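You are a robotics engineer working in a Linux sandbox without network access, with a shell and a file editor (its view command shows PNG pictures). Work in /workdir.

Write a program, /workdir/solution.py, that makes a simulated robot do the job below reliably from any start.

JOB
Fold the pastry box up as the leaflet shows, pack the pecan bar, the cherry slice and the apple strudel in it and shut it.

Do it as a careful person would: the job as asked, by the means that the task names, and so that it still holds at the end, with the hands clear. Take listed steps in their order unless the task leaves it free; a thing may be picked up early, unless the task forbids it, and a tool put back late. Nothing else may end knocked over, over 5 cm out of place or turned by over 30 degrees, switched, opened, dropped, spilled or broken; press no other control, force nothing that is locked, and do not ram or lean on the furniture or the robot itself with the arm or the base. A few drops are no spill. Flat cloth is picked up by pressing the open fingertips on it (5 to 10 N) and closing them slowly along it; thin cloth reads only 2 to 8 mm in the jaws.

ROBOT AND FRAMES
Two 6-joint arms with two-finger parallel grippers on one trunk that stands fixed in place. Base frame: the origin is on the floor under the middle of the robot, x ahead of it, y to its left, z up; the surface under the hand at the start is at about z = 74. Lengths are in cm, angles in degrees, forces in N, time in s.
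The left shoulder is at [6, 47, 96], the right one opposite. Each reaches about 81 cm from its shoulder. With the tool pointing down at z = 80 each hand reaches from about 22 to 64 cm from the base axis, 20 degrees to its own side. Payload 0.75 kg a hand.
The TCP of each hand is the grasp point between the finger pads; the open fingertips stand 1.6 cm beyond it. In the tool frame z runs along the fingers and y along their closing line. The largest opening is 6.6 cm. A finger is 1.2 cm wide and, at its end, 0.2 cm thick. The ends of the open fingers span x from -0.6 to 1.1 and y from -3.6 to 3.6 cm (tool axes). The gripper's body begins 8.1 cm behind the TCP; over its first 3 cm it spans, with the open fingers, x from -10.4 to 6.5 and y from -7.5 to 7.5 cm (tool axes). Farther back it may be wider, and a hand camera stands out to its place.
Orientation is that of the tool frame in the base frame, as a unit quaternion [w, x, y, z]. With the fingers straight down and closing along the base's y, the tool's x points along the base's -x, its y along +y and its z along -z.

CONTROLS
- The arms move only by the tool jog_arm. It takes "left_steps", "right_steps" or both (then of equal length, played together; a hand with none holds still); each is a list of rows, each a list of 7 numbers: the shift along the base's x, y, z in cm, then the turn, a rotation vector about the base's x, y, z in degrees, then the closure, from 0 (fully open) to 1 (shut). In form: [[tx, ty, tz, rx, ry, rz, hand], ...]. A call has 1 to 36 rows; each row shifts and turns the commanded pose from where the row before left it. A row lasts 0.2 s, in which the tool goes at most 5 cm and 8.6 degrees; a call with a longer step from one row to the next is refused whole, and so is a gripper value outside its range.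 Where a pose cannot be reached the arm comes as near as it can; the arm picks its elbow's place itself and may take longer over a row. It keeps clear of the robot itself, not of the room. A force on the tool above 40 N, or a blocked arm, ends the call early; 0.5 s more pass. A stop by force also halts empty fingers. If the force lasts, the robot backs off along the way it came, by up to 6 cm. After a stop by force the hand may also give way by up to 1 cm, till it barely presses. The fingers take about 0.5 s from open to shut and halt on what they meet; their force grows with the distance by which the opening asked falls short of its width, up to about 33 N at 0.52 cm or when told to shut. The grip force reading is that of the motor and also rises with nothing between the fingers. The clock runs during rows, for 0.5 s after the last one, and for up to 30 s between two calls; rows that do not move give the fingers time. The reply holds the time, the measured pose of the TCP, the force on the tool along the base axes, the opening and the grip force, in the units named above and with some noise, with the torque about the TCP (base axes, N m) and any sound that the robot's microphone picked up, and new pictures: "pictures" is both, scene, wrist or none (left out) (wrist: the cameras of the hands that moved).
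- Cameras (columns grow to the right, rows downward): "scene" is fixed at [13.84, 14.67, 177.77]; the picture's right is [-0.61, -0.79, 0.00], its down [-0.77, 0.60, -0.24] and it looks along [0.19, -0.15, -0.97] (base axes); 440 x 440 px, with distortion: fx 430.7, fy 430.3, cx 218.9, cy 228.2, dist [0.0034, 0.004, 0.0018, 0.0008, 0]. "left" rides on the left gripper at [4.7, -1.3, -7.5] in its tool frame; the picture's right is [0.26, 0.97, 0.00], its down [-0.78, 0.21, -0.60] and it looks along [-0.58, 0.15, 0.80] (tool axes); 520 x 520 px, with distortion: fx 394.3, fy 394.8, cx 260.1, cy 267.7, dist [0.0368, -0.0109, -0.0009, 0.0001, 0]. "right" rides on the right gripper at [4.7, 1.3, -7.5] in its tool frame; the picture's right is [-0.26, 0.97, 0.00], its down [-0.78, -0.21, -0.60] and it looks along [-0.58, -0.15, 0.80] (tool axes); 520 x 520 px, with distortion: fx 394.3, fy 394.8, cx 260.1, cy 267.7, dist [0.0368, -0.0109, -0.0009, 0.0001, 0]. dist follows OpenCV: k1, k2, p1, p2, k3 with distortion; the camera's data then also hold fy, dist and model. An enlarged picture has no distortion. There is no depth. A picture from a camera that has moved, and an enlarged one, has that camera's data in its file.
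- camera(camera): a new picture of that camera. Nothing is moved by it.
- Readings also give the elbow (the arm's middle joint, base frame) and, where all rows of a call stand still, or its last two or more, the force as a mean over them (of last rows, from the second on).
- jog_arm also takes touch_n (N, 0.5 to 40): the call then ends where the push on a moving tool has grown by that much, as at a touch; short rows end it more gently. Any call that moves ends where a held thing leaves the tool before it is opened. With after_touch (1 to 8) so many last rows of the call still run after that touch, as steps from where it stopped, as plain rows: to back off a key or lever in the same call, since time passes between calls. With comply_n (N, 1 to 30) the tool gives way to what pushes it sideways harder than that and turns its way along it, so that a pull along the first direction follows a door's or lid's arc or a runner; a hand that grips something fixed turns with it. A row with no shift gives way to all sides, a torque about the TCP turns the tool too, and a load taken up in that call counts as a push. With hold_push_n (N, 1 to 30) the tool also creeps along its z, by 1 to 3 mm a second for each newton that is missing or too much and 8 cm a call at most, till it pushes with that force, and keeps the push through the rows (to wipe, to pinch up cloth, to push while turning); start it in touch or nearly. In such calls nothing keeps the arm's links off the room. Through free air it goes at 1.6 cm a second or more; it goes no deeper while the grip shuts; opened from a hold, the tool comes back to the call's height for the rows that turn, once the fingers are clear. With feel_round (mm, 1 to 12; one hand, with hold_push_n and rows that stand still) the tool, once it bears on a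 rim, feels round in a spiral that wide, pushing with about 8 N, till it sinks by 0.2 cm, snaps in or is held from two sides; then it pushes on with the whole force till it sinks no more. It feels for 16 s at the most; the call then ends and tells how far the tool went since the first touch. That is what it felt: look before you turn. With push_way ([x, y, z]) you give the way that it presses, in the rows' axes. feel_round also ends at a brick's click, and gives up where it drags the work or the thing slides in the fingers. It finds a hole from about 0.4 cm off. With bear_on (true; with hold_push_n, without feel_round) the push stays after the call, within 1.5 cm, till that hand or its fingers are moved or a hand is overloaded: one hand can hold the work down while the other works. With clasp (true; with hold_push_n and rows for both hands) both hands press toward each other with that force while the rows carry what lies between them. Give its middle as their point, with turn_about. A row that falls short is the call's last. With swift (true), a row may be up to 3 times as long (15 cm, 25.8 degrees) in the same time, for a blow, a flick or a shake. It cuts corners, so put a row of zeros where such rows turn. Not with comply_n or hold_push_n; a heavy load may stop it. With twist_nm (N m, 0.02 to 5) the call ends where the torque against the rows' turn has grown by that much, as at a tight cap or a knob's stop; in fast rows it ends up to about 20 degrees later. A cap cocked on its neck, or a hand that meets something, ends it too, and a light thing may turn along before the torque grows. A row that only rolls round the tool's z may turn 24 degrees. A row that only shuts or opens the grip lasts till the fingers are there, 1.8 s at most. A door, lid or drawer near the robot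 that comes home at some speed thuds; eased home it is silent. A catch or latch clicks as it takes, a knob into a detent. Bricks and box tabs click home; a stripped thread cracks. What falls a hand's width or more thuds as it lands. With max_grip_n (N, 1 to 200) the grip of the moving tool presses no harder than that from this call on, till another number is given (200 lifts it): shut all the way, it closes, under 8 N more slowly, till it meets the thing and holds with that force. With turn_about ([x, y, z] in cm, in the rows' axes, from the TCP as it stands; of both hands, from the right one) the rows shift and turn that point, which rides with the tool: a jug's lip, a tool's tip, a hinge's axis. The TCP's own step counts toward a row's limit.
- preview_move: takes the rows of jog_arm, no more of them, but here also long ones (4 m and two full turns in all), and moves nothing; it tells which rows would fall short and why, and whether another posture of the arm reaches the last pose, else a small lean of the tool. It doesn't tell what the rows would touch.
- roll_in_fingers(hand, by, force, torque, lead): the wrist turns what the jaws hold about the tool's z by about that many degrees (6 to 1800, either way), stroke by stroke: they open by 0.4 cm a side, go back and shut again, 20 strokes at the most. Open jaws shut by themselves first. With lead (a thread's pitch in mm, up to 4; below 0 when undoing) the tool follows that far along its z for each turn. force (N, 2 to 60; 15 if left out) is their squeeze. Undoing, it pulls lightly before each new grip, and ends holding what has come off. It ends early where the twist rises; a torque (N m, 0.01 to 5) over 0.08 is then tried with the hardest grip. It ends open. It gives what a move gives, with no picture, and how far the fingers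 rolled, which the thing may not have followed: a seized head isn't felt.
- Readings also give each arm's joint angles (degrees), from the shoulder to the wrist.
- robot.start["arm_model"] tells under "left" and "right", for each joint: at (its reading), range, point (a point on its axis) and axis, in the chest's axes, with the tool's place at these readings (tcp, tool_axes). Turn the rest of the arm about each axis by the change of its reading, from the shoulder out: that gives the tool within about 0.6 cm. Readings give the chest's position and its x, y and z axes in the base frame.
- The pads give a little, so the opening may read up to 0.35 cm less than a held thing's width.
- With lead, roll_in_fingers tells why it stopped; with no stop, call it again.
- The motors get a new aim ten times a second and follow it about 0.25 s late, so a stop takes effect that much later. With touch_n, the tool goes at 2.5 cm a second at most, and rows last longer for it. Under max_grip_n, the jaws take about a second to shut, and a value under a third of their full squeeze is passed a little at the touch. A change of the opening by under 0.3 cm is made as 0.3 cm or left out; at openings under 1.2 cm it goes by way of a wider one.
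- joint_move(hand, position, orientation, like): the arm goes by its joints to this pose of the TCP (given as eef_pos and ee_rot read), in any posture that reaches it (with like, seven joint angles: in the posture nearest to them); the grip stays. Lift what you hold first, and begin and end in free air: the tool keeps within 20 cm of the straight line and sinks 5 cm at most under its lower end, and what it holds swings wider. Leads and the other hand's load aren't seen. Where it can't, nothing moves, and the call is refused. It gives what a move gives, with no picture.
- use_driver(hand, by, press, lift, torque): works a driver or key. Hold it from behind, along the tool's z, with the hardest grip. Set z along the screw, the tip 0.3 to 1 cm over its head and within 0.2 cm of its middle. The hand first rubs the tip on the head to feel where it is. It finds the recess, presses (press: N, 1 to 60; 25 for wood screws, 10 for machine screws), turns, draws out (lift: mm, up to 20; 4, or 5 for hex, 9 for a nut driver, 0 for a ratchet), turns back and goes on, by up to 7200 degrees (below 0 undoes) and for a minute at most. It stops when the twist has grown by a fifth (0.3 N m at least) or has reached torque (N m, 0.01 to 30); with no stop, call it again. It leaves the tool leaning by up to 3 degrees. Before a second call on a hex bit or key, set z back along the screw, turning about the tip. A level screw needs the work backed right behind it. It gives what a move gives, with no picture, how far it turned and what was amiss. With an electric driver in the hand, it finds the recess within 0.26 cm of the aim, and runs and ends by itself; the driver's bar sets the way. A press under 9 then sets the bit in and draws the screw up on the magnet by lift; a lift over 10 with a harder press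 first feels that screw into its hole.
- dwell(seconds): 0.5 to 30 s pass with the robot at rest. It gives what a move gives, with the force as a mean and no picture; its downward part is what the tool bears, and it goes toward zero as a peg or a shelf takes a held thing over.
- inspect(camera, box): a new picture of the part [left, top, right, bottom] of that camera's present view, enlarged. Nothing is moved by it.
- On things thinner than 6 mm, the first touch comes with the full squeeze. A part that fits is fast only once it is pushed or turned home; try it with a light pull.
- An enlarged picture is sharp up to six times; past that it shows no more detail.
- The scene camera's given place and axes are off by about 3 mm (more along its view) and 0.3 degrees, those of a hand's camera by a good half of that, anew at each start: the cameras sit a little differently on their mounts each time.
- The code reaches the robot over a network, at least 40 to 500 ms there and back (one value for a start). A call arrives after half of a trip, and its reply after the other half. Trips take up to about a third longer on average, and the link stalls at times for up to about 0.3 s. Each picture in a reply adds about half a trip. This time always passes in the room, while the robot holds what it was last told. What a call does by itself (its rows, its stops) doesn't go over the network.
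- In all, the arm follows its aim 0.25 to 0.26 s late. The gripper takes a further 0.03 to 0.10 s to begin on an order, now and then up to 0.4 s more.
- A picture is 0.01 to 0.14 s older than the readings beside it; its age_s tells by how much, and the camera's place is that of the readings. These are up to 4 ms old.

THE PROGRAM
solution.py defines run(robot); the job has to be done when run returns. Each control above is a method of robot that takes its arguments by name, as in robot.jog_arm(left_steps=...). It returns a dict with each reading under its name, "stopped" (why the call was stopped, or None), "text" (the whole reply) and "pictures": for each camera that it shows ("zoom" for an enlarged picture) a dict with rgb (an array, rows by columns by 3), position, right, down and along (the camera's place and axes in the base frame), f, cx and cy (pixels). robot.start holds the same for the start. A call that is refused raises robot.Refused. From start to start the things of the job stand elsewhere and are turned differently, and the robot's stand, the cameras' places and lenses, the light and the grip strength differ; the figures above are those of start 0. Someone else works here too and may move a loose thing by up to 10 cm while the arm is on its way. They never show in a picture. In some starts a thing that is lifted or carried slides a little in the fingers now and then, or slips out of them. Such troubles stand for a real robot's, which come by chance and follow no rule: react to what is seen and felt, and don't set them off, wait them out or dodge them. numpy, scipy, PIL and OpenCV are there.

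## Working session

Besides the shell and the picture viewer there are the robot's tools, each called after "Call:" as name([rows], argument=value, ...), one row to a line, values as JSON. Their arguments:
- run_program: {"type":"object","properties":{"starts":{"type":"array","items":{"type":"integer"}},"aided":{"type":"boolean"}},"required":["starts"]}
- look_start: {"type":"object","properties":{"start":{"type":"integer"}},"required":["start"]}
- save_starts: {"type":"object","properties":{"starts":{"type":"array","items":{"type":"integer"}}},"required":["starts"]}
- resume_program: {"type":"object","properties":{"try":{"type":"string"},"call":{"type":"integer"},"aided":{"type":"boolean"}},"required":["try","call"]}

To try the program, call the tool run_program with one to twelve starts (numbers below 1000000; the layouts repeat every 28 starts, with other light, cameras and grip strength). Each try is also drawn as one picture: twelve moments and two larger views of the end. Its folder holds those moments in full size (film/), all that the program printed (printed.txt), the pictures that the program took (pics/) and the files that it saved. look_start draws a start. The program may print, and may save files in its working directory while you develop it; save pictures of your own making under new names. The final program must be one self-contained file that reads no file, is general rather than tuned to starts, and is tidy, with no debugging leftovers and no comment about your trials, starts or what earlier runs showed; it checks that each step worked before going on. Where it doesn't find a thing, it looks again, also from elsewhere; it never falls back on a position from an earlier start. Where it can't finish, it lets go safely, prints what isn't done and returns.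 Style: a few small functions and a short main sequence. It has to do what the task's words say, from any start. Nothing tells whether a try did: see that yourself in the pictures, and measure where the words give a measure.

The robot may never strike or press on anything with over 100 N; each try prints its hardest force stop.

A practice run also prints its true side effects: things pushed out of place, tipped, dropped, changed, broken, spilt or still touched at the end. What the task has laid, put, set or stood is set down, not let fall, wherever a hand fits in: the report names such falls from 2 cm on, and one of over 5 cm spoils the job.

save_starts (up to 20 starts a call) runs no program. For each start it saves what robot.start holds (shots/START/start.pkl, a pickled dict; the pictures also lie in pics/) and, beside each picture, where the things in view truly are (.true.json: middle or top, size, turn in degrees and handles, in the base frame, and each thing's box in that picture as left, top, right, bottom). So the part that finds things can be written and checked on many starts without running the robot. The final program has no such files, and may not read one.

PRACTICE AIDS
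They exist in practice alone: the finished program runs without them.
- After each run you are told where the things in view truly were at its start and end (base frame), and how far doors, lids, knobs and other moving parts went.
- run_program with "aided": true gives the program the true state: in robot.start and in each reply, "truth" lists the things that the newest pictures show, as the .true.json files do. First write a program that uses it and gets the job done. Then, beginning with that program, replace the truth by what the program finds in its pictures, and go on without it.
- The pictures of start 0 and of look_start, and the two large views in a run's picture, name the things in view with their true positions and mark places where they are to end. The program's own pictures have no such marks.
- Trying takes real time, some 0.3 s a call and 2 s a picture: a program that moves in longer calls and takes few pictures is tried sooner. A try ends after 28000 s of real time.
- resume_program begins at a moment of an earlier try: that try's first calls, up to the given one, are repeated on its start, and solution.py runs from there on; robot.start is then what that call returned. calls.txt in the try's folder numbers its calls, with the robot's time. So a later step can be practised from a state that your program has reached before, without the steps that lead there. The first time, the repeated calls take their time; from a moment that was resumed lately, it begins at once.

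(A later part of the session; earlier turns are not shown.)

```bash
cd /workdir/dev; cat src/30_arm.py src/40_fold.py
```

```text
# ---------------------------------------------------------------- the arms
OPEN = 6.6
FRICTION = np.array([0.08, 0.68, 0.38, 0.15, 0.2, 0.15])
GIVE = np.array([0.7, 0.19, 0.19, 0.9, 0.13, 2.0])


class Arm:
    """Moves one hand in true poses: makes up for its joints' offsets, sag and friction."""

    def __init__(self, cell, hand):
        self.cell, self.hand = cell, hand
        self.errors = np.zeros(12)
        self.grip = 0.0
        self.forget_aim()

    def read(self, name):
        return np.array(self.cell.reply[f'{self.hand}_{name}'], float)

    def read_pose(self):
        return self.read('eef_pos'), Rotation.from_quat(np.roll(self.read('ee_rot'), -1)).as_matrix()

    def read_joints(self):
        return ik(self.hand, *self.read_pose())

    def forget_aim(self):
        """After a stop the robot holds the hand where it is, by an aim that can only be guessed."""
        self.q, self.load, self.way, self.trim = self.read_joints(), np.zeros(3), np.zeros(6), np.zeros(6)
        self.sent, self.guessed = self.aim(self.q), True

    def true(self, q):
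        p, R = fk(self.hand, q + self.errors[:6])
        return p + self.errors[6:9], R

    def pose(self):
        return self.true(self.read_joints())

    def tip(self):
        """Where the point between the fingertips is, in the box's frame."""
        p, R = self.pose()
        return self.cell.in_box_frame(p + R @ fingertip())

    def goal(self):
        return self.true(self.q)

    def joints(self, p, R):
        return ik(self.hand, p - self.errors[6:9], R) - self.errors[:6]

    def leeway(self, *poses):
        return min(leeway(self.joints(*pose[:2])) for pose in poses)

    def aim(self, q):
        """The pose to ask for so that the joints come to rest at q, pushing with the load."""
        self.way = np.clip(self.way + (q - self.q) / 0.2, -1, 1)
        self.q = q
        elbow, _, tcp, _ = chain(self.hand, q)
        sag = np.zeros(6)
        sag[1:3] = -0.023 * np.hypot(*(tcp - SHOULDER[self.hand])[:2]), -0.012 * np.hypot(*(tcp - elbow)[:2])
        push = GIVE * (self.load @ jacobian(self.hand, q)[3:]) * 1.8 / np.pi if self.load.any() else 0
        return fk(self.hand, np.clip(q + sag + push + FRICTION * self.way + self.trim, *LIMITS.T))

    def rows(self, q):
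        p, R = self.aim(q)
        shift, spin = p - self.sent[0], rvec(R @ self.sent[1].T)
        n = int(max(np.linalg.norm(shift) / 4.9, np.linalg.norm(spin) / 8.5)) + 1
        self.sent = p, R
        return [[float(x) for x in (*shift / n, *spin / n, self.grip)]] * n

    def follow(self, poses, step=3.0, turn=6.0, rest=0, **options):
        """Straight through the poses; a pose may have a new opening as its third entry."""
        path, (p, R), grip = [], self.goal(), self.grip
        for pose in poses:
            shift, spin = pose[0] - p, rvec(pose[1] @ R.T)
            new_grip = float(np.clip(1 - pose[2] / OPEN, 0, 1)) if len(pose) > 2 else grip
            n = int(max(np.linalg.norm(shift) / step, np.linalg.norm(spin) / turn)) + 1
            path += [(self.joints(p + t * shift, rv(t * spin) @ R), grip + t * (new_grip - grip))
                     for t in np.arange(1, n + 1) / n]
            p, R, grip = pose[0], pose[1], new_grip
        return self.play(path + path[-1:] * rest, **options)

    def play(self, path, load=None, **options):
        """Runs (joints, grip) pairs while the load goes to a new one. Tells whether the arm got through."""
        if min(leeway(q) for q, _ in path) < -1:
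            raise Trouble(f'the {self.hand} hand cannot reach')
        loads = np.linspace(self.load, self.load if load is None else load, len(path) + 1)[1:]
        rows = []
        for (q, self.grip), self.load in zip(path, loads):
            rows += self.rows(q)
        for start in range(0, len(rows), 36):
            reply = self.cell.call('jog_arm', **{self.hand + '_steps': rows[start:start + 36]}, pictures='none', **options)
            self.cell.trace(self)  #dev
            if reply['stopped'] or 'out of reach' in reply['text']:
                self.forget_aim()
                if reply['stopped']:
                    self.other().recover()
                return False
        return True

    def shortfall(self, poses, load):
        """By how much the robot's body or its other arm would keep the hand from these poses and from pushing there."""
        probe = copy.copy(self)
        rows = [row for pose in poses for row in probe.rows(self.joints(*pose))]
        probe.load = load
        reply = self.cell.call('preview_move', **{self.hand + '_steps': rows + probe.rows(probe.q)})
        log('   room', reply['text'][:150])  #dev
        gaps = [float(gap) for gap in re.findall(r'short by ([0-9.]+) cm', reply['text'])]
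        return sum(gaps) + ('fall short' in reply['text'])

    def other(self):
        return self.cell.left if self.hand == 'right' else self.cell.right

    def recover(self):
        """A stop takes the aim from both arms: takes up this one's push again."""
        load = self.load
        self.forget_aim()
        if load.any():
            self.push(load)

    def move(self, p, R, **options):
        return self.follow([(p, R)], **options)

    def swing(self, p, R):
        """A long way through free air, the wrist going round the way that its joints allow."""
        self.wake()
        start, end = self.q, self.joints(p, R)
        p0 = self.goal()[0]
        n = int(max(np.linalg.norm(p - p0) / 3.2, np.abs(end - start)[[0, 3, 4, 5]].sum() / 7)) + 1
        path = []
        for t in np.arange(1, n + 1) / n:
            q = start + t * (end - start)
            straight = self.joints(p0 + t * (p - p0), self.true(q)[1])
            path.append((straight if leeway(straight) > 0 else q, self.grip))
        return self.play(path)

    def settle(self, within=0.15, tries=3):
        """Takes out what the hand is still off its goal, in free air."""
        self.wake()
        for _ in range(tries):
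            (p, R), (p0, R0) = self.pose(), self.goal()
            if np.linalg.norm(p - p0) < within and np.linalg.norm(rvec(R @ R0.T)) < 4 * within:
                break
            miss = self.q - self.read_joints()
            wrong = np.abs(miss) > 0.06
            self.trim = np.clip(self.trim + np.where(miss * self.way > 0.5 * np.abs(miss), miss, 0.4 * miss) * wrong, -1.5, 1.5)
            self.way = np.where(wrong, np.sign(miss), self.way)
            self.play([(self.q, self.grip)])

    def set_opening(self, opening, rest=2, **options):
        self.grip = float(np.clip(1 - opening / OPEN, 0, 1))
        return self.play([(self.q, self.grip)] * (1 + rest), **options)

    def push(self, load):
        """Stays where it is and pushes with this force."""
        return self.play([(self.q, self.grip)] * (1 + int(np.linalg.norm(load - self.load) / 4)), load=load)

    def firmer(self, force):
        """The load that brings the downward push that is felt nearer to this force."""
        down = 0.65 * (force - self.read('contact_force')[2]) - self.load[2]
        return np.array([*self.load[:2], -np.clip(down, force - 9, force + 12)])

    def wake(self):
        """In free air, replaces an aim that is guessed, or that the robot has cut short, by a known one."""
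        if not self.guessed and np.linalg.norm(self.pose()[0] - self.goal()[0]) < 1.2:
            return
        self.trim = np.zeros(6)
        p, R = self.aim(self.q)
        self.cell.call('joint_move', hand=self.hand, position=p.tolist(),
                       orientation=np.roll(Rotation.from_matrix(R).as_quat(), 1).tolist())
        self.sent, self.guessed = (p, R), False

    def view(self, held=None):
        """A new picture from this hand's camera, placed where the camera truly is. held: corners of what it holds."""
        picture = self.cell.call('camera', camera=self.hand)['pictures'][self.hand]
        (p0, R0), (p, R) = self.read_pose(), self.pose()
        eye = p + R @ (R0.T @ (picture['position'] - p0) + self.errors[9:])
        axes = R @ R0.T @ np.column_stack([picture['right'], picture['down'], picture['along']])
        fingers = [finger_corners(side, self.read('opening')) @ R.T + p for side in (-1, 1)]
        return View(picture, eye, axes, fingers + ([] if held is None else [held]))


class Cell:
    """The robot, and one estimate (a Kalman filter) of both arms' errors and the box's state."""
    ERRORS = {'left': slice(0, 12), 'right': slice(12, 24)}
    BOX = 24

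    def __init__(self, robot):
        self.robot, self.reply, self.clicks = robot, robot.start, 0
        self.wood = self.tray = None
        self.calls, self.truth, self.verbose, self.shots = 0, {}, 0, []  #dev
        self.take_truth()  #dev
        self.left, self.right = Arm(self, 'left'), Arm(self, 'right')
        self.box = Box([40, 12, TABLE], np.eye(3))
        arm = [1, 0.6, 0.6, 2.8, 2.5, 2.8, 0.6, 0.4, 0.3, 0.15, 0.15, 0.15]
        self.cov = np.diag(np.array(arm * 2 + [9, 9, 25] + [0.1] * len(CREASES)) ** 2)

    def call(self, name, **arguments):
        try:
            reply = getattr(self.robot, name)(**arguments)
        except self.robot.Refused as refusal:
            raise Trouble(f'{name} was refused: {refusal}')
        self.reply = {**self.reply, **reply}
        self.clicks += 'click' in reply['text']
        self.calls += 1; self.take_truth(); self.snap()  #dev
        return reply

    def doubt(self, shift=0.0, turn=0.0, **creases):
        """Notes that the box may have been moved, and its creases bent, by about so much."""
        spread = [shift, shift, turn] + [creases.get(name.replace(' ', '_'), 0) for name in CREASES]
        self.cov[self.BOX:, self.BOX:] += np.diag(np.square(spread))

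    def expect(self, name, angle, spread):
        """Notes where a crease should be now."""
        i = self.BOX + 3 + CREASES.index(name)
        self.cov[i] = self.cov[:, i] = 0
        self.box.angles[name], self.cov[i, i] = angle, spread ** 2

    def spread(self, name):
        return np.sqrt(self.cov.diagonal()[self.BOX + 3 + CREASES.index(name)])

    def look(self, arm, maybe=(), reach=0, turn=0, held=None):
        """Fits the box to a picture from the hand's camera. Tells whether it was found there.

        maybe lists other angles that its creases may have. With reach and turn it is sought
        that far from where it was thought to be."""
        view = arm.view(held)
        p, R = arm.pose()
        cov, found = self.cov.copy(), []
        if reach:
            place = slice(self.BOX, self.BOX + 3)
            cov[place] = cov[:, place] = 0
            cov[place, place] = np.diag(np.square([2.5, 2.5, 6]))
        places = candidates(view, self.box, reach, turn) if reach else [self.box]
        for box in [place.bent(angles) for place in places for angles in ({}, *maybe)]:
            A = np.zeros((6 + len(CREASES), len(cov)))
            A[:6, self.ERRORS[arm.hand]] = -np.hstack(
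                [jacobian(arm.hand, arm.read_joints()), np.eye(6)[:, 3:], np.vstack([0 * R, R])])
            A[3:5, self.BOX:self.BOX + 2] = np.eye(2)
            A[:6, self.BOX + 2] = [*UP, *np.cross(UP, p - box.p) * np.pi / 180]
            A[6:, self.BOX + 3:] = np.eye(len(CREASES))
            prior = A @ cov @ A.T + np.diag(np.square([0.25] * 3 + [0.06] * 3 + [0.3] * len(CREASES)))
            found.append((*fit(view, box, p, prior), box, A, prior))
        _, step, posterior, quality, box, A, prior = max(found, key=lambda f: f[0])
        self.shot(view, box.stepped(step, p), quality)  #dev
        if quality < 0.38:
            log('   look FAILED', round(quality, 2), view.scores)  #dev
            return False
        self.box, self.cov = box, cov
        gain = self.cov @ A.T @ np.linalg.inv(prior)
        change = gain @ step
        self.cov = self.cov - gain @ (prior - posterior) @ gain.T
        for other in (self.left, self.right):
            other.errors += change[self.ERRORS[other.hand]]
        x, y, yaw, *angles = change[self.BOX:]
        self.box = self.box.stepped(np.array([0, 0, yaw, x, y, 0, *angles]), self.box.p)
        self.compare(f'look{len(self.shots) - 1} q={quality:.2f} {round(_)} {view.scores} step {step[:6].round(1)}')  #dev
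        return True

    def at(self, *xyz):
        return self.box.point(xyz)

    def in_box_frame(self, point):
        return (point - self.box.p) @ self.box.R




# ---------------------------------------------------------------- looking and travelling
SAFE = TABLE + 14
AHEAD, LEFT = np.eye(3)[:2]


def homeward(arm, point):
    return unit((SHOULDER[arm.hand] - point) * [1, 1, 0])


def drawn_in(arm, p, R):
    """The pose, drawn toward the shoulder if it lies just beyond the stretched arm."""
    poses = [(p + pull * homeward(arm, p), R) for pull in np.arange(0, 4, 0.2)]
    return next((pose for pose in poses if arm.leeway(pose) > -0.5), (p, R))


def travel(arm, p, R, height=SAFE):
    """Up, across and down to the pose."""
    p0, R0 = arm.goal()
    if p0[2] < height - 1:
        arm.move(*drawn_in(arm, np.array([*p0[:2], height]), R0))
    arm.swing(*drawn_in(arm, np.array([*p[:2], max(p[2], height)]), R))
    if p[2] < height:
        arm.move(p, R)


def leaning(arm, point, closing, toward, tilt):
    """Tool axes: leaning by tilt toward a direction, the hand's camera on the side of its shoulder."""
    R = frame(-UP * cosd(tilt) - toward * sind(tilt), closing)
    return R if np.cross(R[:, 1], -UP) @ homeward(arm, point) > 0 else R @ Rz(180)


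def easiest(arm, choices, poses, ease=16, least=1):
    """The first choice whose poses are reached with ease, or else the one that comes nearest to that."""
    rooms = [min(ease, arm.leeway(*poses(choice))) for choice in choices]
    if max(rooms) < least:
        raise Trouble(f'the {arm.hand} hand cannot reach')
    return choices[int(np.argmax(rooms))]


def posture(arm, points, closing, toward=None, least=0):
    """The most upright tool axes with which the fingertips reach all the points with ease."""
    toward = homeward(arm, points[0]) if toward is None else toward
    choices = [leaning(arm, points[0], closing, toward, tilt) for tilt in range(least, 50, 2)]
    return easiest(arm, choices, lambda R: [put(fingertip(), p + z * UP, R) for p in points for z in (0, 9)])


def overlook(point, heading, distance, lean=15):
    """A pose from which the hand's camera, turned toward heading, has the point in its clear middle."""
    R = Rz(heading) @ Ry(lean) @ frame(-UP, LEFT)
    p, R = put(np.array([4.7, 0, -7.5]) + distance * unit([-0.45, 0, 0.89]), point, R)
    return p + UP * max(0, TABLE + 11 - p[2]), R


def survey(arm, point, distance=30, veer=0):
    """Takes the open hand to where its camera has a good view of the point."""
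    heading = atand(*-homeward(arm, point)[1::-1]) + veer
    views = [overlook(point, heading, distance, lean) for lean in range(15, -36, -3)]
    travel(arm, *easiest(arm, views, lambda pose: [pose], 15))
    if arm.read('opening') < OPEN - 0.4:
        arm.set_opening(OPEN)


def park(arm):
    place = np.array([30, 34 if arm.hand == 'left' else -34, TABLE + 28])
    travel(arm, place, leaning(arm, place, LEFT, AHEAD, 0))


def find_blank(cell):
    arm = cell.left
    for place, heading in (((40, 20), -10), ((38, 22), -60), ((45, 10), 20)):
        travel(arm, *overlook([*place, TABLE], heading, 42))
        if cell.look(arm, reach=22, turn=60):
            return
    raise Trouble('the blank was not found')


def locate(cell, arm, maybe=()):
    """Updates the box from where the hand is. If it is not where it was, seeks it; then tells False."""
    cell.doubt(0.1, 0.2)
    if cell.look(arm, maybe):
        return True
    for veer in (0, -35, 35):
        survey(arm, cell.at(0, 3, 0), 38, veer)
        if cell.look(arm, maybe, reach=13, turn=32):
            return False
    raise Trouble('the box was lost from sight')


def inspect(cell, arm, x, y, distance=28, veer=0, maybe=()):
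    """Looks at this part of the box."""
    for _ in range(3):
        survey(arm, cell.at(x, y, 2), distance, veer)
        if locate(cell, arm, maybe):
            return
    raise Trouble('the box cannot be made out')


def see_pastry(cell, name, point, distance, least):
    point = np.array([*point[:2], TABLE + 1.6])
    survey(cell.right, point, distance)
    view = cell.right.view()
    if cell.wood is None:
        cell.wood = np.median(tints(view)[view.clear > 0], 0)
    return spot(view, cell.wood, name, point, distance / 2, least)


def find_pastry(cell, name, near=None):
    """Its middle and turn, seen from right above: first near the given place, then all over the table."""
    wide = [(place, 44) for place in ((43, -24), (36, -12), (53, -16), (35, -36), (53, -35), cell.box.p)]
    for least in (0.62, 0.52):
        for point, distance in wide if near is None else [(near, 28)] + wide:
            found = see_pastry(cell, name, point, distance, least)
            if found and (distance > 28 or np.linalg.norm(found[0][:2] - point[:2]) > 4):
                found = see_pastry(cell, name, found[0], 28, least)
            if found:
                return found
    raise Trouble(f'the {name} was not found')


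# ---------------------------------------------------------------- moving and holding the box
def press_on(arm, point, R, force):
    """Sets the shut fingertips on the point and pushes down."""
    travel(arm, *put(fingertip(), point + 8 * UP, R), height=TABLE + 11)
    arm.set_opening(0.2, max_grip_n=SQUEEZE)
    arm.move(*put(fingertip(), point + UP, R), step=1.5)
    arm.settle(0.25)
    arm.move(*put(fingertip(), point, R), step=0.4)
    arm.push(-force * UP)


def lift_off(arm, height=9):
    arm.push(np.zeros(3))
    p, R = arm.goal()
    arm.move(*drawn_in(arm, p + height * UP, R), step=1.5)


def clear_of_tray(cell, front, places):
    """The first of the places (x, y, yaw) at which the box, reaching this far to its front, is off the tray."""
    middle, turn = cell.tray
    tray = middle + np.array([(a, b, 0) for a in range(-12, 13) for b in range(-8, 9)]) @ Rz(turn).T
    for x, y, yaw in places:
        X, Y, _ = ((tray - [x, y, 0]) @ Rz(yaw)).T
        if not ((np.abs(X) < 13) & (Y > -front)).any():
            break
    return Box([x, y, TABLE], Rz(yaw), cell.box.angles)


def slide(cell, shift):
    """Drags the flat blank with a fingertip."""
    arm, start = cell.left, cell.at(0, 8, THICK) + 2 * unit(shift)
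    R = posture(arm, [start, start + shift], LEFT)
    press_on(arm, start, R, 10)
    arm.move(*put(fingertip(), start + shift, R), step=0.8, load=-10 * UP + 3 * unit(shift))
    lift_off(arm)
    cell.box.p += shift
    cell.doubt(1.5, 6)


def carry(cell, goal):
    """Takes the box by its left side and slides it to the goal."""
    arm, box, held = cell.left, cell.box, [-11.2, 3, THICK / 2]
    start, end = box.point(held, 'left'), goal.bent({'left': 88}).point(held, 'left')
    turn = goal.R @ box.R.T
    choices = [leaning(arm, start, box.R[:, 0], box.R[:, 1], tilt) for tilt in range(0, 44, 2)]
    R = easiest(arm, choices, lambda R: [put(fingertip(), point + z * UP, S) for z in (0, 9)
                                         for point, S in ((start, R), (end, turn @ R))])
    travel(arm, *put(fingertip(), start + 8 * UP, R))
    opening = 4 if box.angles['top'] < 78 else 3
    arm.follow([(*put(fingertip(), start + 3 * UP, R), opening), put(fingertip(), start, R)], step=1)
    arm.set_opening(0, 3, max_grip_n=15)
    arm.move(*put(fingertip(), start + 0.4 * UP, R))
    arm.move(*put(fingertip(), end + 0.3 * UP, turn @ R), step=1, turn=2.5, rest=1)
    p, S = arm.goal()
    arm.set_opening(opening)
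    lift_off(arm)
    box.R = S @ R.T @ box.R
    box.p += (p + S @ fingertip() - box.bent({'left': 88}).point(held, 'left')) * [1, 1, 0]
    cell.doubt(1, 3, left=2)


def place_box(cell, goal, look_at=0):
    for _ in range(4):
        if np.linalg.norm(cell.box.p - goal.p) < 1.2 and abs(cell.box.yaw() - goal.yaw()) < 4:
            return
        carry(cell, goal)
        inspect(cell, cell.left, 0, look_at, 30)
    raise Trouble('the box does not come to where it is needed')


def pin(cell, holder):
    """Holds the base down, from the hand's own end of the box. Gives the place, in the box's frame."""
    s = 1 if holder.hand == 'left' else -1
    point = cell.at(0, 6 * s, THICK)
    toward = unit(s * cell.box.R[:, 1] + homeward(holder, point))
    press_on(holder, point, posture(holder, [point], cell.box.R[:, 0], toward, 28), 22)
    return cell.in_box_frame(point)


def hold(cell, holder, arm, y):
    """One hand holds the base down; the other then looks at its work."""
    for _ in range(3):
        place = pin(cell, holder)
        inspect(cell, arm, 0, y)
        if np.linalg.norm(holder.tip() - place) < 2.5:
            return
        lift_off(holder)
    raise Trouble('the box cannot be held down')
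```

```bash
cd /workdir/dev; cat src/50_crease.py src/60_walls.py
```

```text
# ---------------------------------------------------------------- creasing a panel that lies on the table
PRESS, SQUEEZE, ROCK = 24.0, 11.0, 44.0
# For each go at a crease: the outer fingertip's gap over the table (degrees) and its bite on a flat panel's edge (N).
GOES = ((0.35, 16), (0.35, 20), (0.35, 22), (0.1, 20), (0.6, 21), (0.2, 23)) * 2


def rest_angle(peak):
    """Where a crease springs back to after it was bent this far."""
    return 0.62 * max(0, peak - 12)


class Pinch:
    """One fingertip stands on the card inside a crease; the other takes the panel's edge and,
    as the hand rocks inward and shuts, carries it up and over."""

    def __init__(self, cell, arm, name, along, width):
        self.cell, self.arm, self.name, self.along, self.width = cell, arm, name, along, width
        self.aim()
        self.side = max((1, -1), key=self.room)

    def aim(self):
        parent, point, axis, _ = PANELS['top' if self.name == 'inner' else self.name]
        box = self.cell.box
        self.angle = angle = box.angles[self.name]
        self.out = box.R @ np.cross(UP, [*axis, 0])
        self.inset = min(OPEN - 0.45 - self.width * cosd(max(0, angle - 8)) - angle / 150, 0.85 * self.width)
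        self.anchor = box.point([*(point + np.abs(axis) * self.along), THICK], parent) - self.inset * self.out

    def room(self, side):
        self.side = side
        return self.arm.leeway(self.pose(0, OPEN, 6), self.lookout(),
                               *[self.pose(tilt, opening) for tilt in np.linspace(0, ROCK, 9) for opening in (1, OPEN)])

    def pose(self, tilt, opening, lift=0.0):
        R = rv(tilt * np.cross(self.out, UP)) @ frame(-UP, self.side * self.out)
        return put(fingertip(-self.side, opening), self.anchor + lift * UP, R)

    def lookout(self):
        """A pose from which the camera sees the panel and the card inside it."""
        p, R = self.pose(15, OPEN, 11)
        return p - 5 * self.out, R

    def opening_for(self, angle, tilt):
        """The opening at which the outer finger has the panel at this angle."""
        r = np.linspace(0, self.width, 200)
        u = r * cosd(angle) + THICK / 2 * sind(angle) + self.inset
        z = r * sind(angle) - THICK / 2 * (cosd(angle) + 1)
        across, up = u * cosd(tilt) + z * sind(tilt), z * cosd(tilt) - u * sind(tilt)
        return (across - 0.05 * up)[up >= 0].max(initial=0.4)

    def planted(self):
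        p, R = self.arm.pose()
        return p + R @ fingertip(-self.side, self.arm.read('opening'))

    def rock(self, tilt, opening, asked, squeeze=SQUEEZE, rest=2):
        """Turns about the planted fingertip, keeping up its push. Gives the new opening, or 0 after a stop."""
        through = self.arm.follow([(*self.pose(tilt, opening), asked)], turn=2, rest=rest,
                                  load=self.arm.firmer(PRESS), max_grip_n=squeeze)
        return self.arm.read('opening') * through

    def plant(self, gap):
        """Stands the inner fingertip on the card, the outer one off the table by gap degrees. Gives the tilt."""
        arm, tilt, axis = self.arm, 1.0, np.cross(self.out, UP)
        arm.wake()
        arm.follow([self.pose(tilt, OPEN, 6), self.pose(tilt, OPEN, 0.8)], step=1.6)
        arm.settle()
        arm.move(*self.pose(tilt, OPEN), step=0.4)
        arm.push(-PRESS * UP)
        on_one = arm.read('torque') @ axis
        while self.angle < 22 and tilt > -7:
            tilt -= 0.7
            arm.move(*self.pose(tilt, OPEN), rest=1)
            if arm.read('torque') @ axis > on_one + 0.8:
                tilt += gap
                break
        arm.move(*self.pose(tilt, OPEN), rest=2, load=-PRESS * (UP + 0.25 * self.out))
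        return tilt

    def pry(self, tilt, bite):
        """Bites the edge of a low panel and rocks till it slips. Gives the tilt and the angle reached."""
        level, reached, squeeze = tilt, 0, bite if self.angle < 3.5 else SQUEEZE
        opening = self.rock(tilt, 6.1, 4.0, min(squeeze, 16), rest=5)
        while tilt < ROCK - 5 and opening > 4.4:
            reached = self.angle + (tilt - level + 3) * 6.1 / self.width
            tilt += 6
            opening = self.rock(tilt, opening - 0.1, 4.0, squeeze, rest=1)
        return tilt, reached

    def close(self, tilt, peak):
        """Shuts the fingers on a raised panel, rocking inward. Gives the tilt and the angle reached."""
        opening = asked = self.arm.read('opening')
        for _ in range(24):
            goal = self.opening_for(92 + (peak - 92) * tilt / ROCK, tilt)
            if opening > asked + 0.25 or opening < goal + 0.2:
                if tilt >= ROCK:
                    break
                tilt = min(ROCK, tilt + 7)
                goal = self.opening_for(92 + (peak - 92) * tilt / ROCK, tilt)
            asked = max(goal - 0.1, opening - 0.7)
            NOTE.append(f'a{tilt:.0f} ask{asked:.1f} goal{goal:.1f}')  #dev
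            opening = self.rock(tilt, opening - 0.2, asked)
            if not opening:
                return tilt, (self.angle + peak) / 2
        return tilt, peak

    def fold(self, peak, gap, bite):
        """Gives the angle at which the panel should stay. The tip leaves the card upright, or it may take it along."""
        arm, level = self.arm, self.plant(gap)
        first = self.planted()
        tilt, reached = self.pry(level, bite) if self.angle < 30 else (level, 0)
        if self.angle > 12 and tilt - level < 7 and not arm.guessed:
            tilt, reached = self.close(tilt, peak)
        arm.grip = 1 - arm.read('opening') / OPEN
        push = -UP * (4 if arm.guessed else 0.6 * PRESS)
        arm.follow([(*self.pose(tilt, OPEN), OPEN)], step=0.3, rest=2, load=push)
        arm.move(*self.pose(8, OPEN), turn=5, rest=1, load=0.55 * push)
        self.cell.box.p += (self.planted() - first) * [1, 1, 0]
        arm.push(np.zeros(3))
        arm.move(*self.pose(8, OPEN, 6))
        return max(self.angle, rest_angle(reached))


def crease(cell, name, along, width, peak, enough):
    """The left hand folds a panel over, as often as it takes till it stays at enough degrees."""
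    arm = cell.left
    for gap, bite in GOES:
        if cell.box.angles[name] >= enough:
            return
        pinch = Pinch(cell, arm, name, along, width)
        travel(arm, *pinch.lookout(), height=TABLE + 11)
        if arm.grip:
            arm.set_opening(OPEN, 1)
        if not locate(cell, arm):
            continue
        pinch.aim()
        angle = pinch.fold(peak, gap, bite)
        log('   expect', name, round(angle))  #dev
        cell.doubt(0.8, 2.5)
        cell.expect(name, angle, 8 + angle / 6)
        inspect(cell, arm, *cell.in_box_frame(pinch.anchor - 3 * pinch.out)[:2], 30, maybe=[{name: pinch.angle}])
        if angle > 60 and cell.box.angles[name] > 50:
            peak = min(180, peak + np.clip((enough + 2 - cell.box.angles[name]) / 0.62, 0, 8))
    raise Trouble(f'the {name} panel does not stay up')


# ---------------------------------------------------------------- the ears and the front wall
def fold_ear(cell, arm, name):
    """One finger sweeps the ear half way in; the other then pinches it flat against the side."""
    sx, sy = np.sign(PANELS[name][3][0])
    out, end = sx * cell.box.R[:, 0], sy * cell.box.R[:, 1]
    corner = cell.at(8.4 * sx, 8.6 * sy, 0)

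    def poses(R, stations):
        return [(*put(fingertip(), corner + (inner + outer) / 2 * out + beyond * end + z * UP, R), outer - inner)
                for inner, outer, beyond, z in stations]
    sweep = [(x - 5.6, x, y, 1.2) for x, y in ((3, 3.7), (0.3, 3.7), (-1.4, 3.7), (-2.6, 2.9), (-3.4, 1.4), (-3.5, -0.6))]
    change = [(-8.8, -3.2, 4.2, 1.6), (-1.7, 3.9, 5.4, 2)]
    pinch = [(-1.7, 3.4, 2.6, 2), (-2.7, 2.4, 0.6, 2), (-2.7, 2.4, -1.2, 2), (-2.4, 1.1, -2.8, 2), (-0.6, 0.6, -2.8, 2)]
    choices = [rv(-aside * cell.box.R[:, 1]) @ leaning(arm, corner, out, end, tilt)
               for aside in (0, 4, 8, 12) for tilt in range(26, 44, 2)]
    R = easiest(arm, choices, lambda R: poses(R, sweep + change + pinch), 10)
    p = poses(R, sweep)[0][0]
    travel(arm, p + 6 * UP, R, height=TABLE + 9)
    arm.set_opening(5.6, 0, max_grip_n=SQUEEZE)
    arm.move(p + UP, R, step=1.5)
    arm.settle(0.25)
    arm.follow(poses(R, sweep), step=0.8, rest=1)
    arm.follow(poses(R, change), step=1.5)
    arm.follow(poses(R, pinch[:3]), step=0.8)
    arm.follow(poses(R, pinch[3:]), step=0.25)
    arm.set_opening(0, 4)
    log('felt', name, arm.read('opening'))  #dev
    arm.follow(poses(R, [(-3, 1.4, -2.8, 2)]), step=0.25, rest=1)
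    arm.follow(poses(R, [(-3.2, 2.4, 3, 2), (-3.2, 2.4, 4, 8)]), step=1.2)
    cell.expect(name, 92, 12)
    cell.doubt(0.3, 1.5, **{PANELS[name][0]: 3})


def fold_ears(cell, arm, holder, end):
    """Folds both ears at one end in. The holder stays on the base."""
    y = 9 if end == 'back' else -9
    hold(cell, holder, arm, y)
    for name in (f'left {end} ear', f'right {end} ear'):
        for _ in range(3):
            if cell.box.angles[name] < 78:
                fold_ear(cell, arm, name)
                inspect(cell, arm, 0, y, maybe=[{name: 10}, {name: 50}])
        if cell.box.angles[name] < 78:
            raise Trouble(f'the {name} does not stay in')


# Angles of the front, its top and its inner wall; the hand's tilt; Y of the finger behind the wall.
LIFT = ((20, 11, 50, 32, -19), (45, 10, 48, 30, -17), (66, 9, 46, 30, -14), (77, 12, 60, 30, -11))
ROLL = ((60, 5, 22, 30, -16), (76, 6, 26, 30, -13), (84, 8, 38, 30, -11.3), (84, 10, 58, 30, -10.5),
        (83, 12, 84, 30, -10.1), (84, 22, 112, 25, -9.5), (88, 38, 124, 13, -9.2), (90, 58, 116, 4, -9.2))


def roll_poses(arm, box, stages, height=0.6):
    """Two poses that bring the leading finger to the inner wall, then those that roll the wall over."""
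    X, Y, _ = box.R.T
    if box.angles['front'] < 20:
        low = box.point([3, -18.4, 0], 'inner') * [1, 1, 0] + (TABLE + height) * UP
        stations = [(low + ahead * Y + up * UP, 33, 0.3) for ahead, up in ((-1.3, 6), (-1.3, 0), (-0.3, 0), (1.1, 1.3))]
    else:
        stations = [(box.point([3, -17.6, -off], 'inner') + up * UP, 30, 5) for off, up in ((2.5, 4), (1.5, 0))]
    for front, top, inner, tilt, behind in stages:
        tip = box.bent({'front': front, 'top': top, 'inner': inner}).point([3, -17.6, 0], 'inner')
        stations.append((tip, tilt, np.clip(((tip - box.p) @ Y - behind) / cosd(tilt), 0.3, 6)))

    def poses(upright):
        lead = fingertip(np.sign(upright[:, 1] @ Y), 1) * [0, 1, 0]
        return [(*put(fingertip() + opening * lead, tip, rv(tilt * X) @ upright), opening)
                for tip, tilt, opening in stations]
    return poses(easiest(arm, [leaning(arm, box.p, Y, -X, aside) for aside in range(0, 28, 2)], poses, 8))


def reach_front(arm, above, near):
    travel(arm, *above[:2], height=TABLE + 11)
    arm.set_opening(above[2], 1, max_grip_n=200)
    arm.follow([near], step=1)
    arm.settle(0.2)


def lift_front(cell):
    """Bends the front up by its inner wall, so that it stays about half way."""
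    arm = cell.right
    if not cell.left.load.any():
        hold(cell, cell.left, arm, -9)
    for height in (0.6, 0.35, 0.15):
        above, low, touching, lifting, *rising = roll_poses(arm, cell.box, LIFT, height)
        reach_front(arm, above, low)
        arm.follow([touching], step=0.5)
        arm.follow([lifting], step=0.5, load=3 * cell.box.R[:, 1])
        arm.follow(rising, step=0.5, turn=2)
        arm.follow([rising[1], (rising[1][0] + 2 * UP - 4 * cell.box.R[:, 1], rising[1][1])], step=1, load=np.zeros(3))
        flat = dict(cell.box.angles)
        for name, angle, spread in (('front', 42, 10), ('top', 6, 5), ('inner', 35, 10)):
            cell.expect(name, angle, spread)
        cell.doubt(0.3, 1.5)
        inspect(cell, arm, 0, -11, 28, 25, maybe=[flat])
        if cell.box.angles['front'] >= 20:
            return
    raise Trouble('the front wall does not come up')


def roll_front(arm, poses):
    """Rolls the inner wall over the ears and pinches the double wall. Tells whether that came together."""
    above, near, *rising, flat, sloping, steep, upright = poses
    reach_front(arm, above, near)
    arm.follow(rising, step=0.5, turn=2)
    way = -UP - 0.2 * arm.cell.box.R[:, 1]
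    arm.follow([flat], step=0.3, load=10 * way)
    for force in np.minimum(30, np.arange(16, 66, 2)):
        if not 3.3 < arm.tip()[2] < 5.8 or not arm.follow([flat], rest=6, load=force * way):
            break
    if arm.tip()[2] > 3.5:
        return False
    arm.follow([sloping], step=0.3, turn=2, load=-8 * UP)
    arm.follow([steep, upright], step=0.3, turn=2, load=-8 * UP)
    arm.set_opening(0, 4)
    return 0.5 < arm.read('opening') < 1.3


def press_ridge(arm, point, R, force):
    """Pushes on the wall's top, ever harder, till it clicks. Tells whether the fingertips stayed on it."""
    clicks = arm.cell.clicks
    arm.move(*put(fingertip(), point + 1.2 * UP, R), step=1, rest=1)
    arm.settle()
    arm.move(*put(fingertip(), point, R), step=0.3)
    for felt in (10, 18, 24, 27, 29, *[force] * 4):
        stayed = arm.move(*arm.goal(), rest=5, load=arm.firmer(felt)) and arm.tip()[2] > 4.45
        if arm.cell.clicks > clicks or not stayed:
            break
    lift_off(arm, 2.5)
    return stayed


def tab_axes(cell, aside, tilt):
    """Tool axes that lean over the left side, between the robot's body and the right hand."""
    toward = cell.box.R @ [-sind(aside), cosd(aside), 0]
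    return frame(-UP * cosd(tilt) - toward * sind(tilt), -toward)


def press_tabs(cell):
    """The left hand presses the wall's top till the tabs click into their slots."""
    arm, holder, Y, clicks = cell.left, cell.right, cell.box.R[:, 1], cell.clicks
    ridge = cell.at(-6.2, holder.tip()[1] + 0.25, 5.1)
    choices = [tab_axes(cell, *lean) for lean in ((74, 41), (74, 38), (74, 35), (74, 32), (66, 36), (60, 33), (74, 44))]
    lift_off(arm, 7)
    arm.swing(*put(fingertip(), ridge + 2 * UP - 9 * choices[-1][:, 2], choices[-1]))
    R = min(choices, key=lambda R: arm.shortfall([put(fingertip(), ridge + z * UP, R) for z in (1.5, 0)], -46 * UP))
    for squeeze in (8, 2):
        if holder.read('grip_force') > 12:
            holder.set_opening(0, 3, max_grip_n=squeeze)
    for inward in (0, -0.3, 0.3, 0, -0.6, 0.6):
        if cell.clicks == clicks:
            press_ridge(arm, ridge + inward * Y, R, 31)
    arm.move(*put(fingertip(), ridge + 4 * UP - 9 * R[:, 2], R))
    return cell.clicks > clicks


def press_home(cell):
    """The right hand lets the locked wall go and presses its top flat, the fingertips turned across it."""
    arm, ridge = cell.right, cell.at(3, cell.right.tip()[1] + 0.3, 5.1)
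    arm.push(np.zeros(3))
    arm.set_opening(3)
    lift_off(arm, 7)
    park(cell.left)
    R = easiest(arm, [arm.goal()[1] @ Rz(turn) for turn in (90, -90)], lambda R: [put(fingertip(), ridge, R)])
    arm.swing(*put(fingertip(), ridge + 3 * UP, R))
    arm.set_opening(0.2, max_grip_n=SQUEEZE)
    for inward in (0, -0.3, 0.3):
        if press_ridge(arm, ridge + inward * cell.box.R[:, 1], R, 32):
            return


def lock_front(cell):
    """Rolls the front wall over the ears and locks its tabs."""
    arm = cell.right
    for _ in range(3):
        hold(cell, cell.left, arm, -9)
        poses = roll_poses(arm, cell.box, ROLL)
        if roll_front(arm, poses) and press_tabs(cell):
            cell.mark('clicked')  #dev
            cell.doubt(0.6, 2)
            for name in ('front', 'top', 'inner', 'left', 'right', 'left front ear', 'right front ear'):
                cell.expect(name, 89, 1)
            return press_home(cell)
        if not cell.left.load.any():
            pin(cell, cell.left)
        arm.follow(poses[-4:1:-1], step=0.5, turn=3, load=np.zeros(3), max_grip_n=200)
        lift_off(arm, 6)
        lift_off(cell.left)
        park(cell.left)
        cell.doubt(0.6, 2, left=4, right=4)
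        for name, angle in (('front', 50), ('top', 25), ('inner', 65)):
            cell.expect(name, angle, 15)
        inspect(cell, arm, 0, -9, 28, 25, maybe=[{'front': 88, 'top': 30, 'inner': 110}])
    raise Trouble('the tabs of the front wall do not lock')
```

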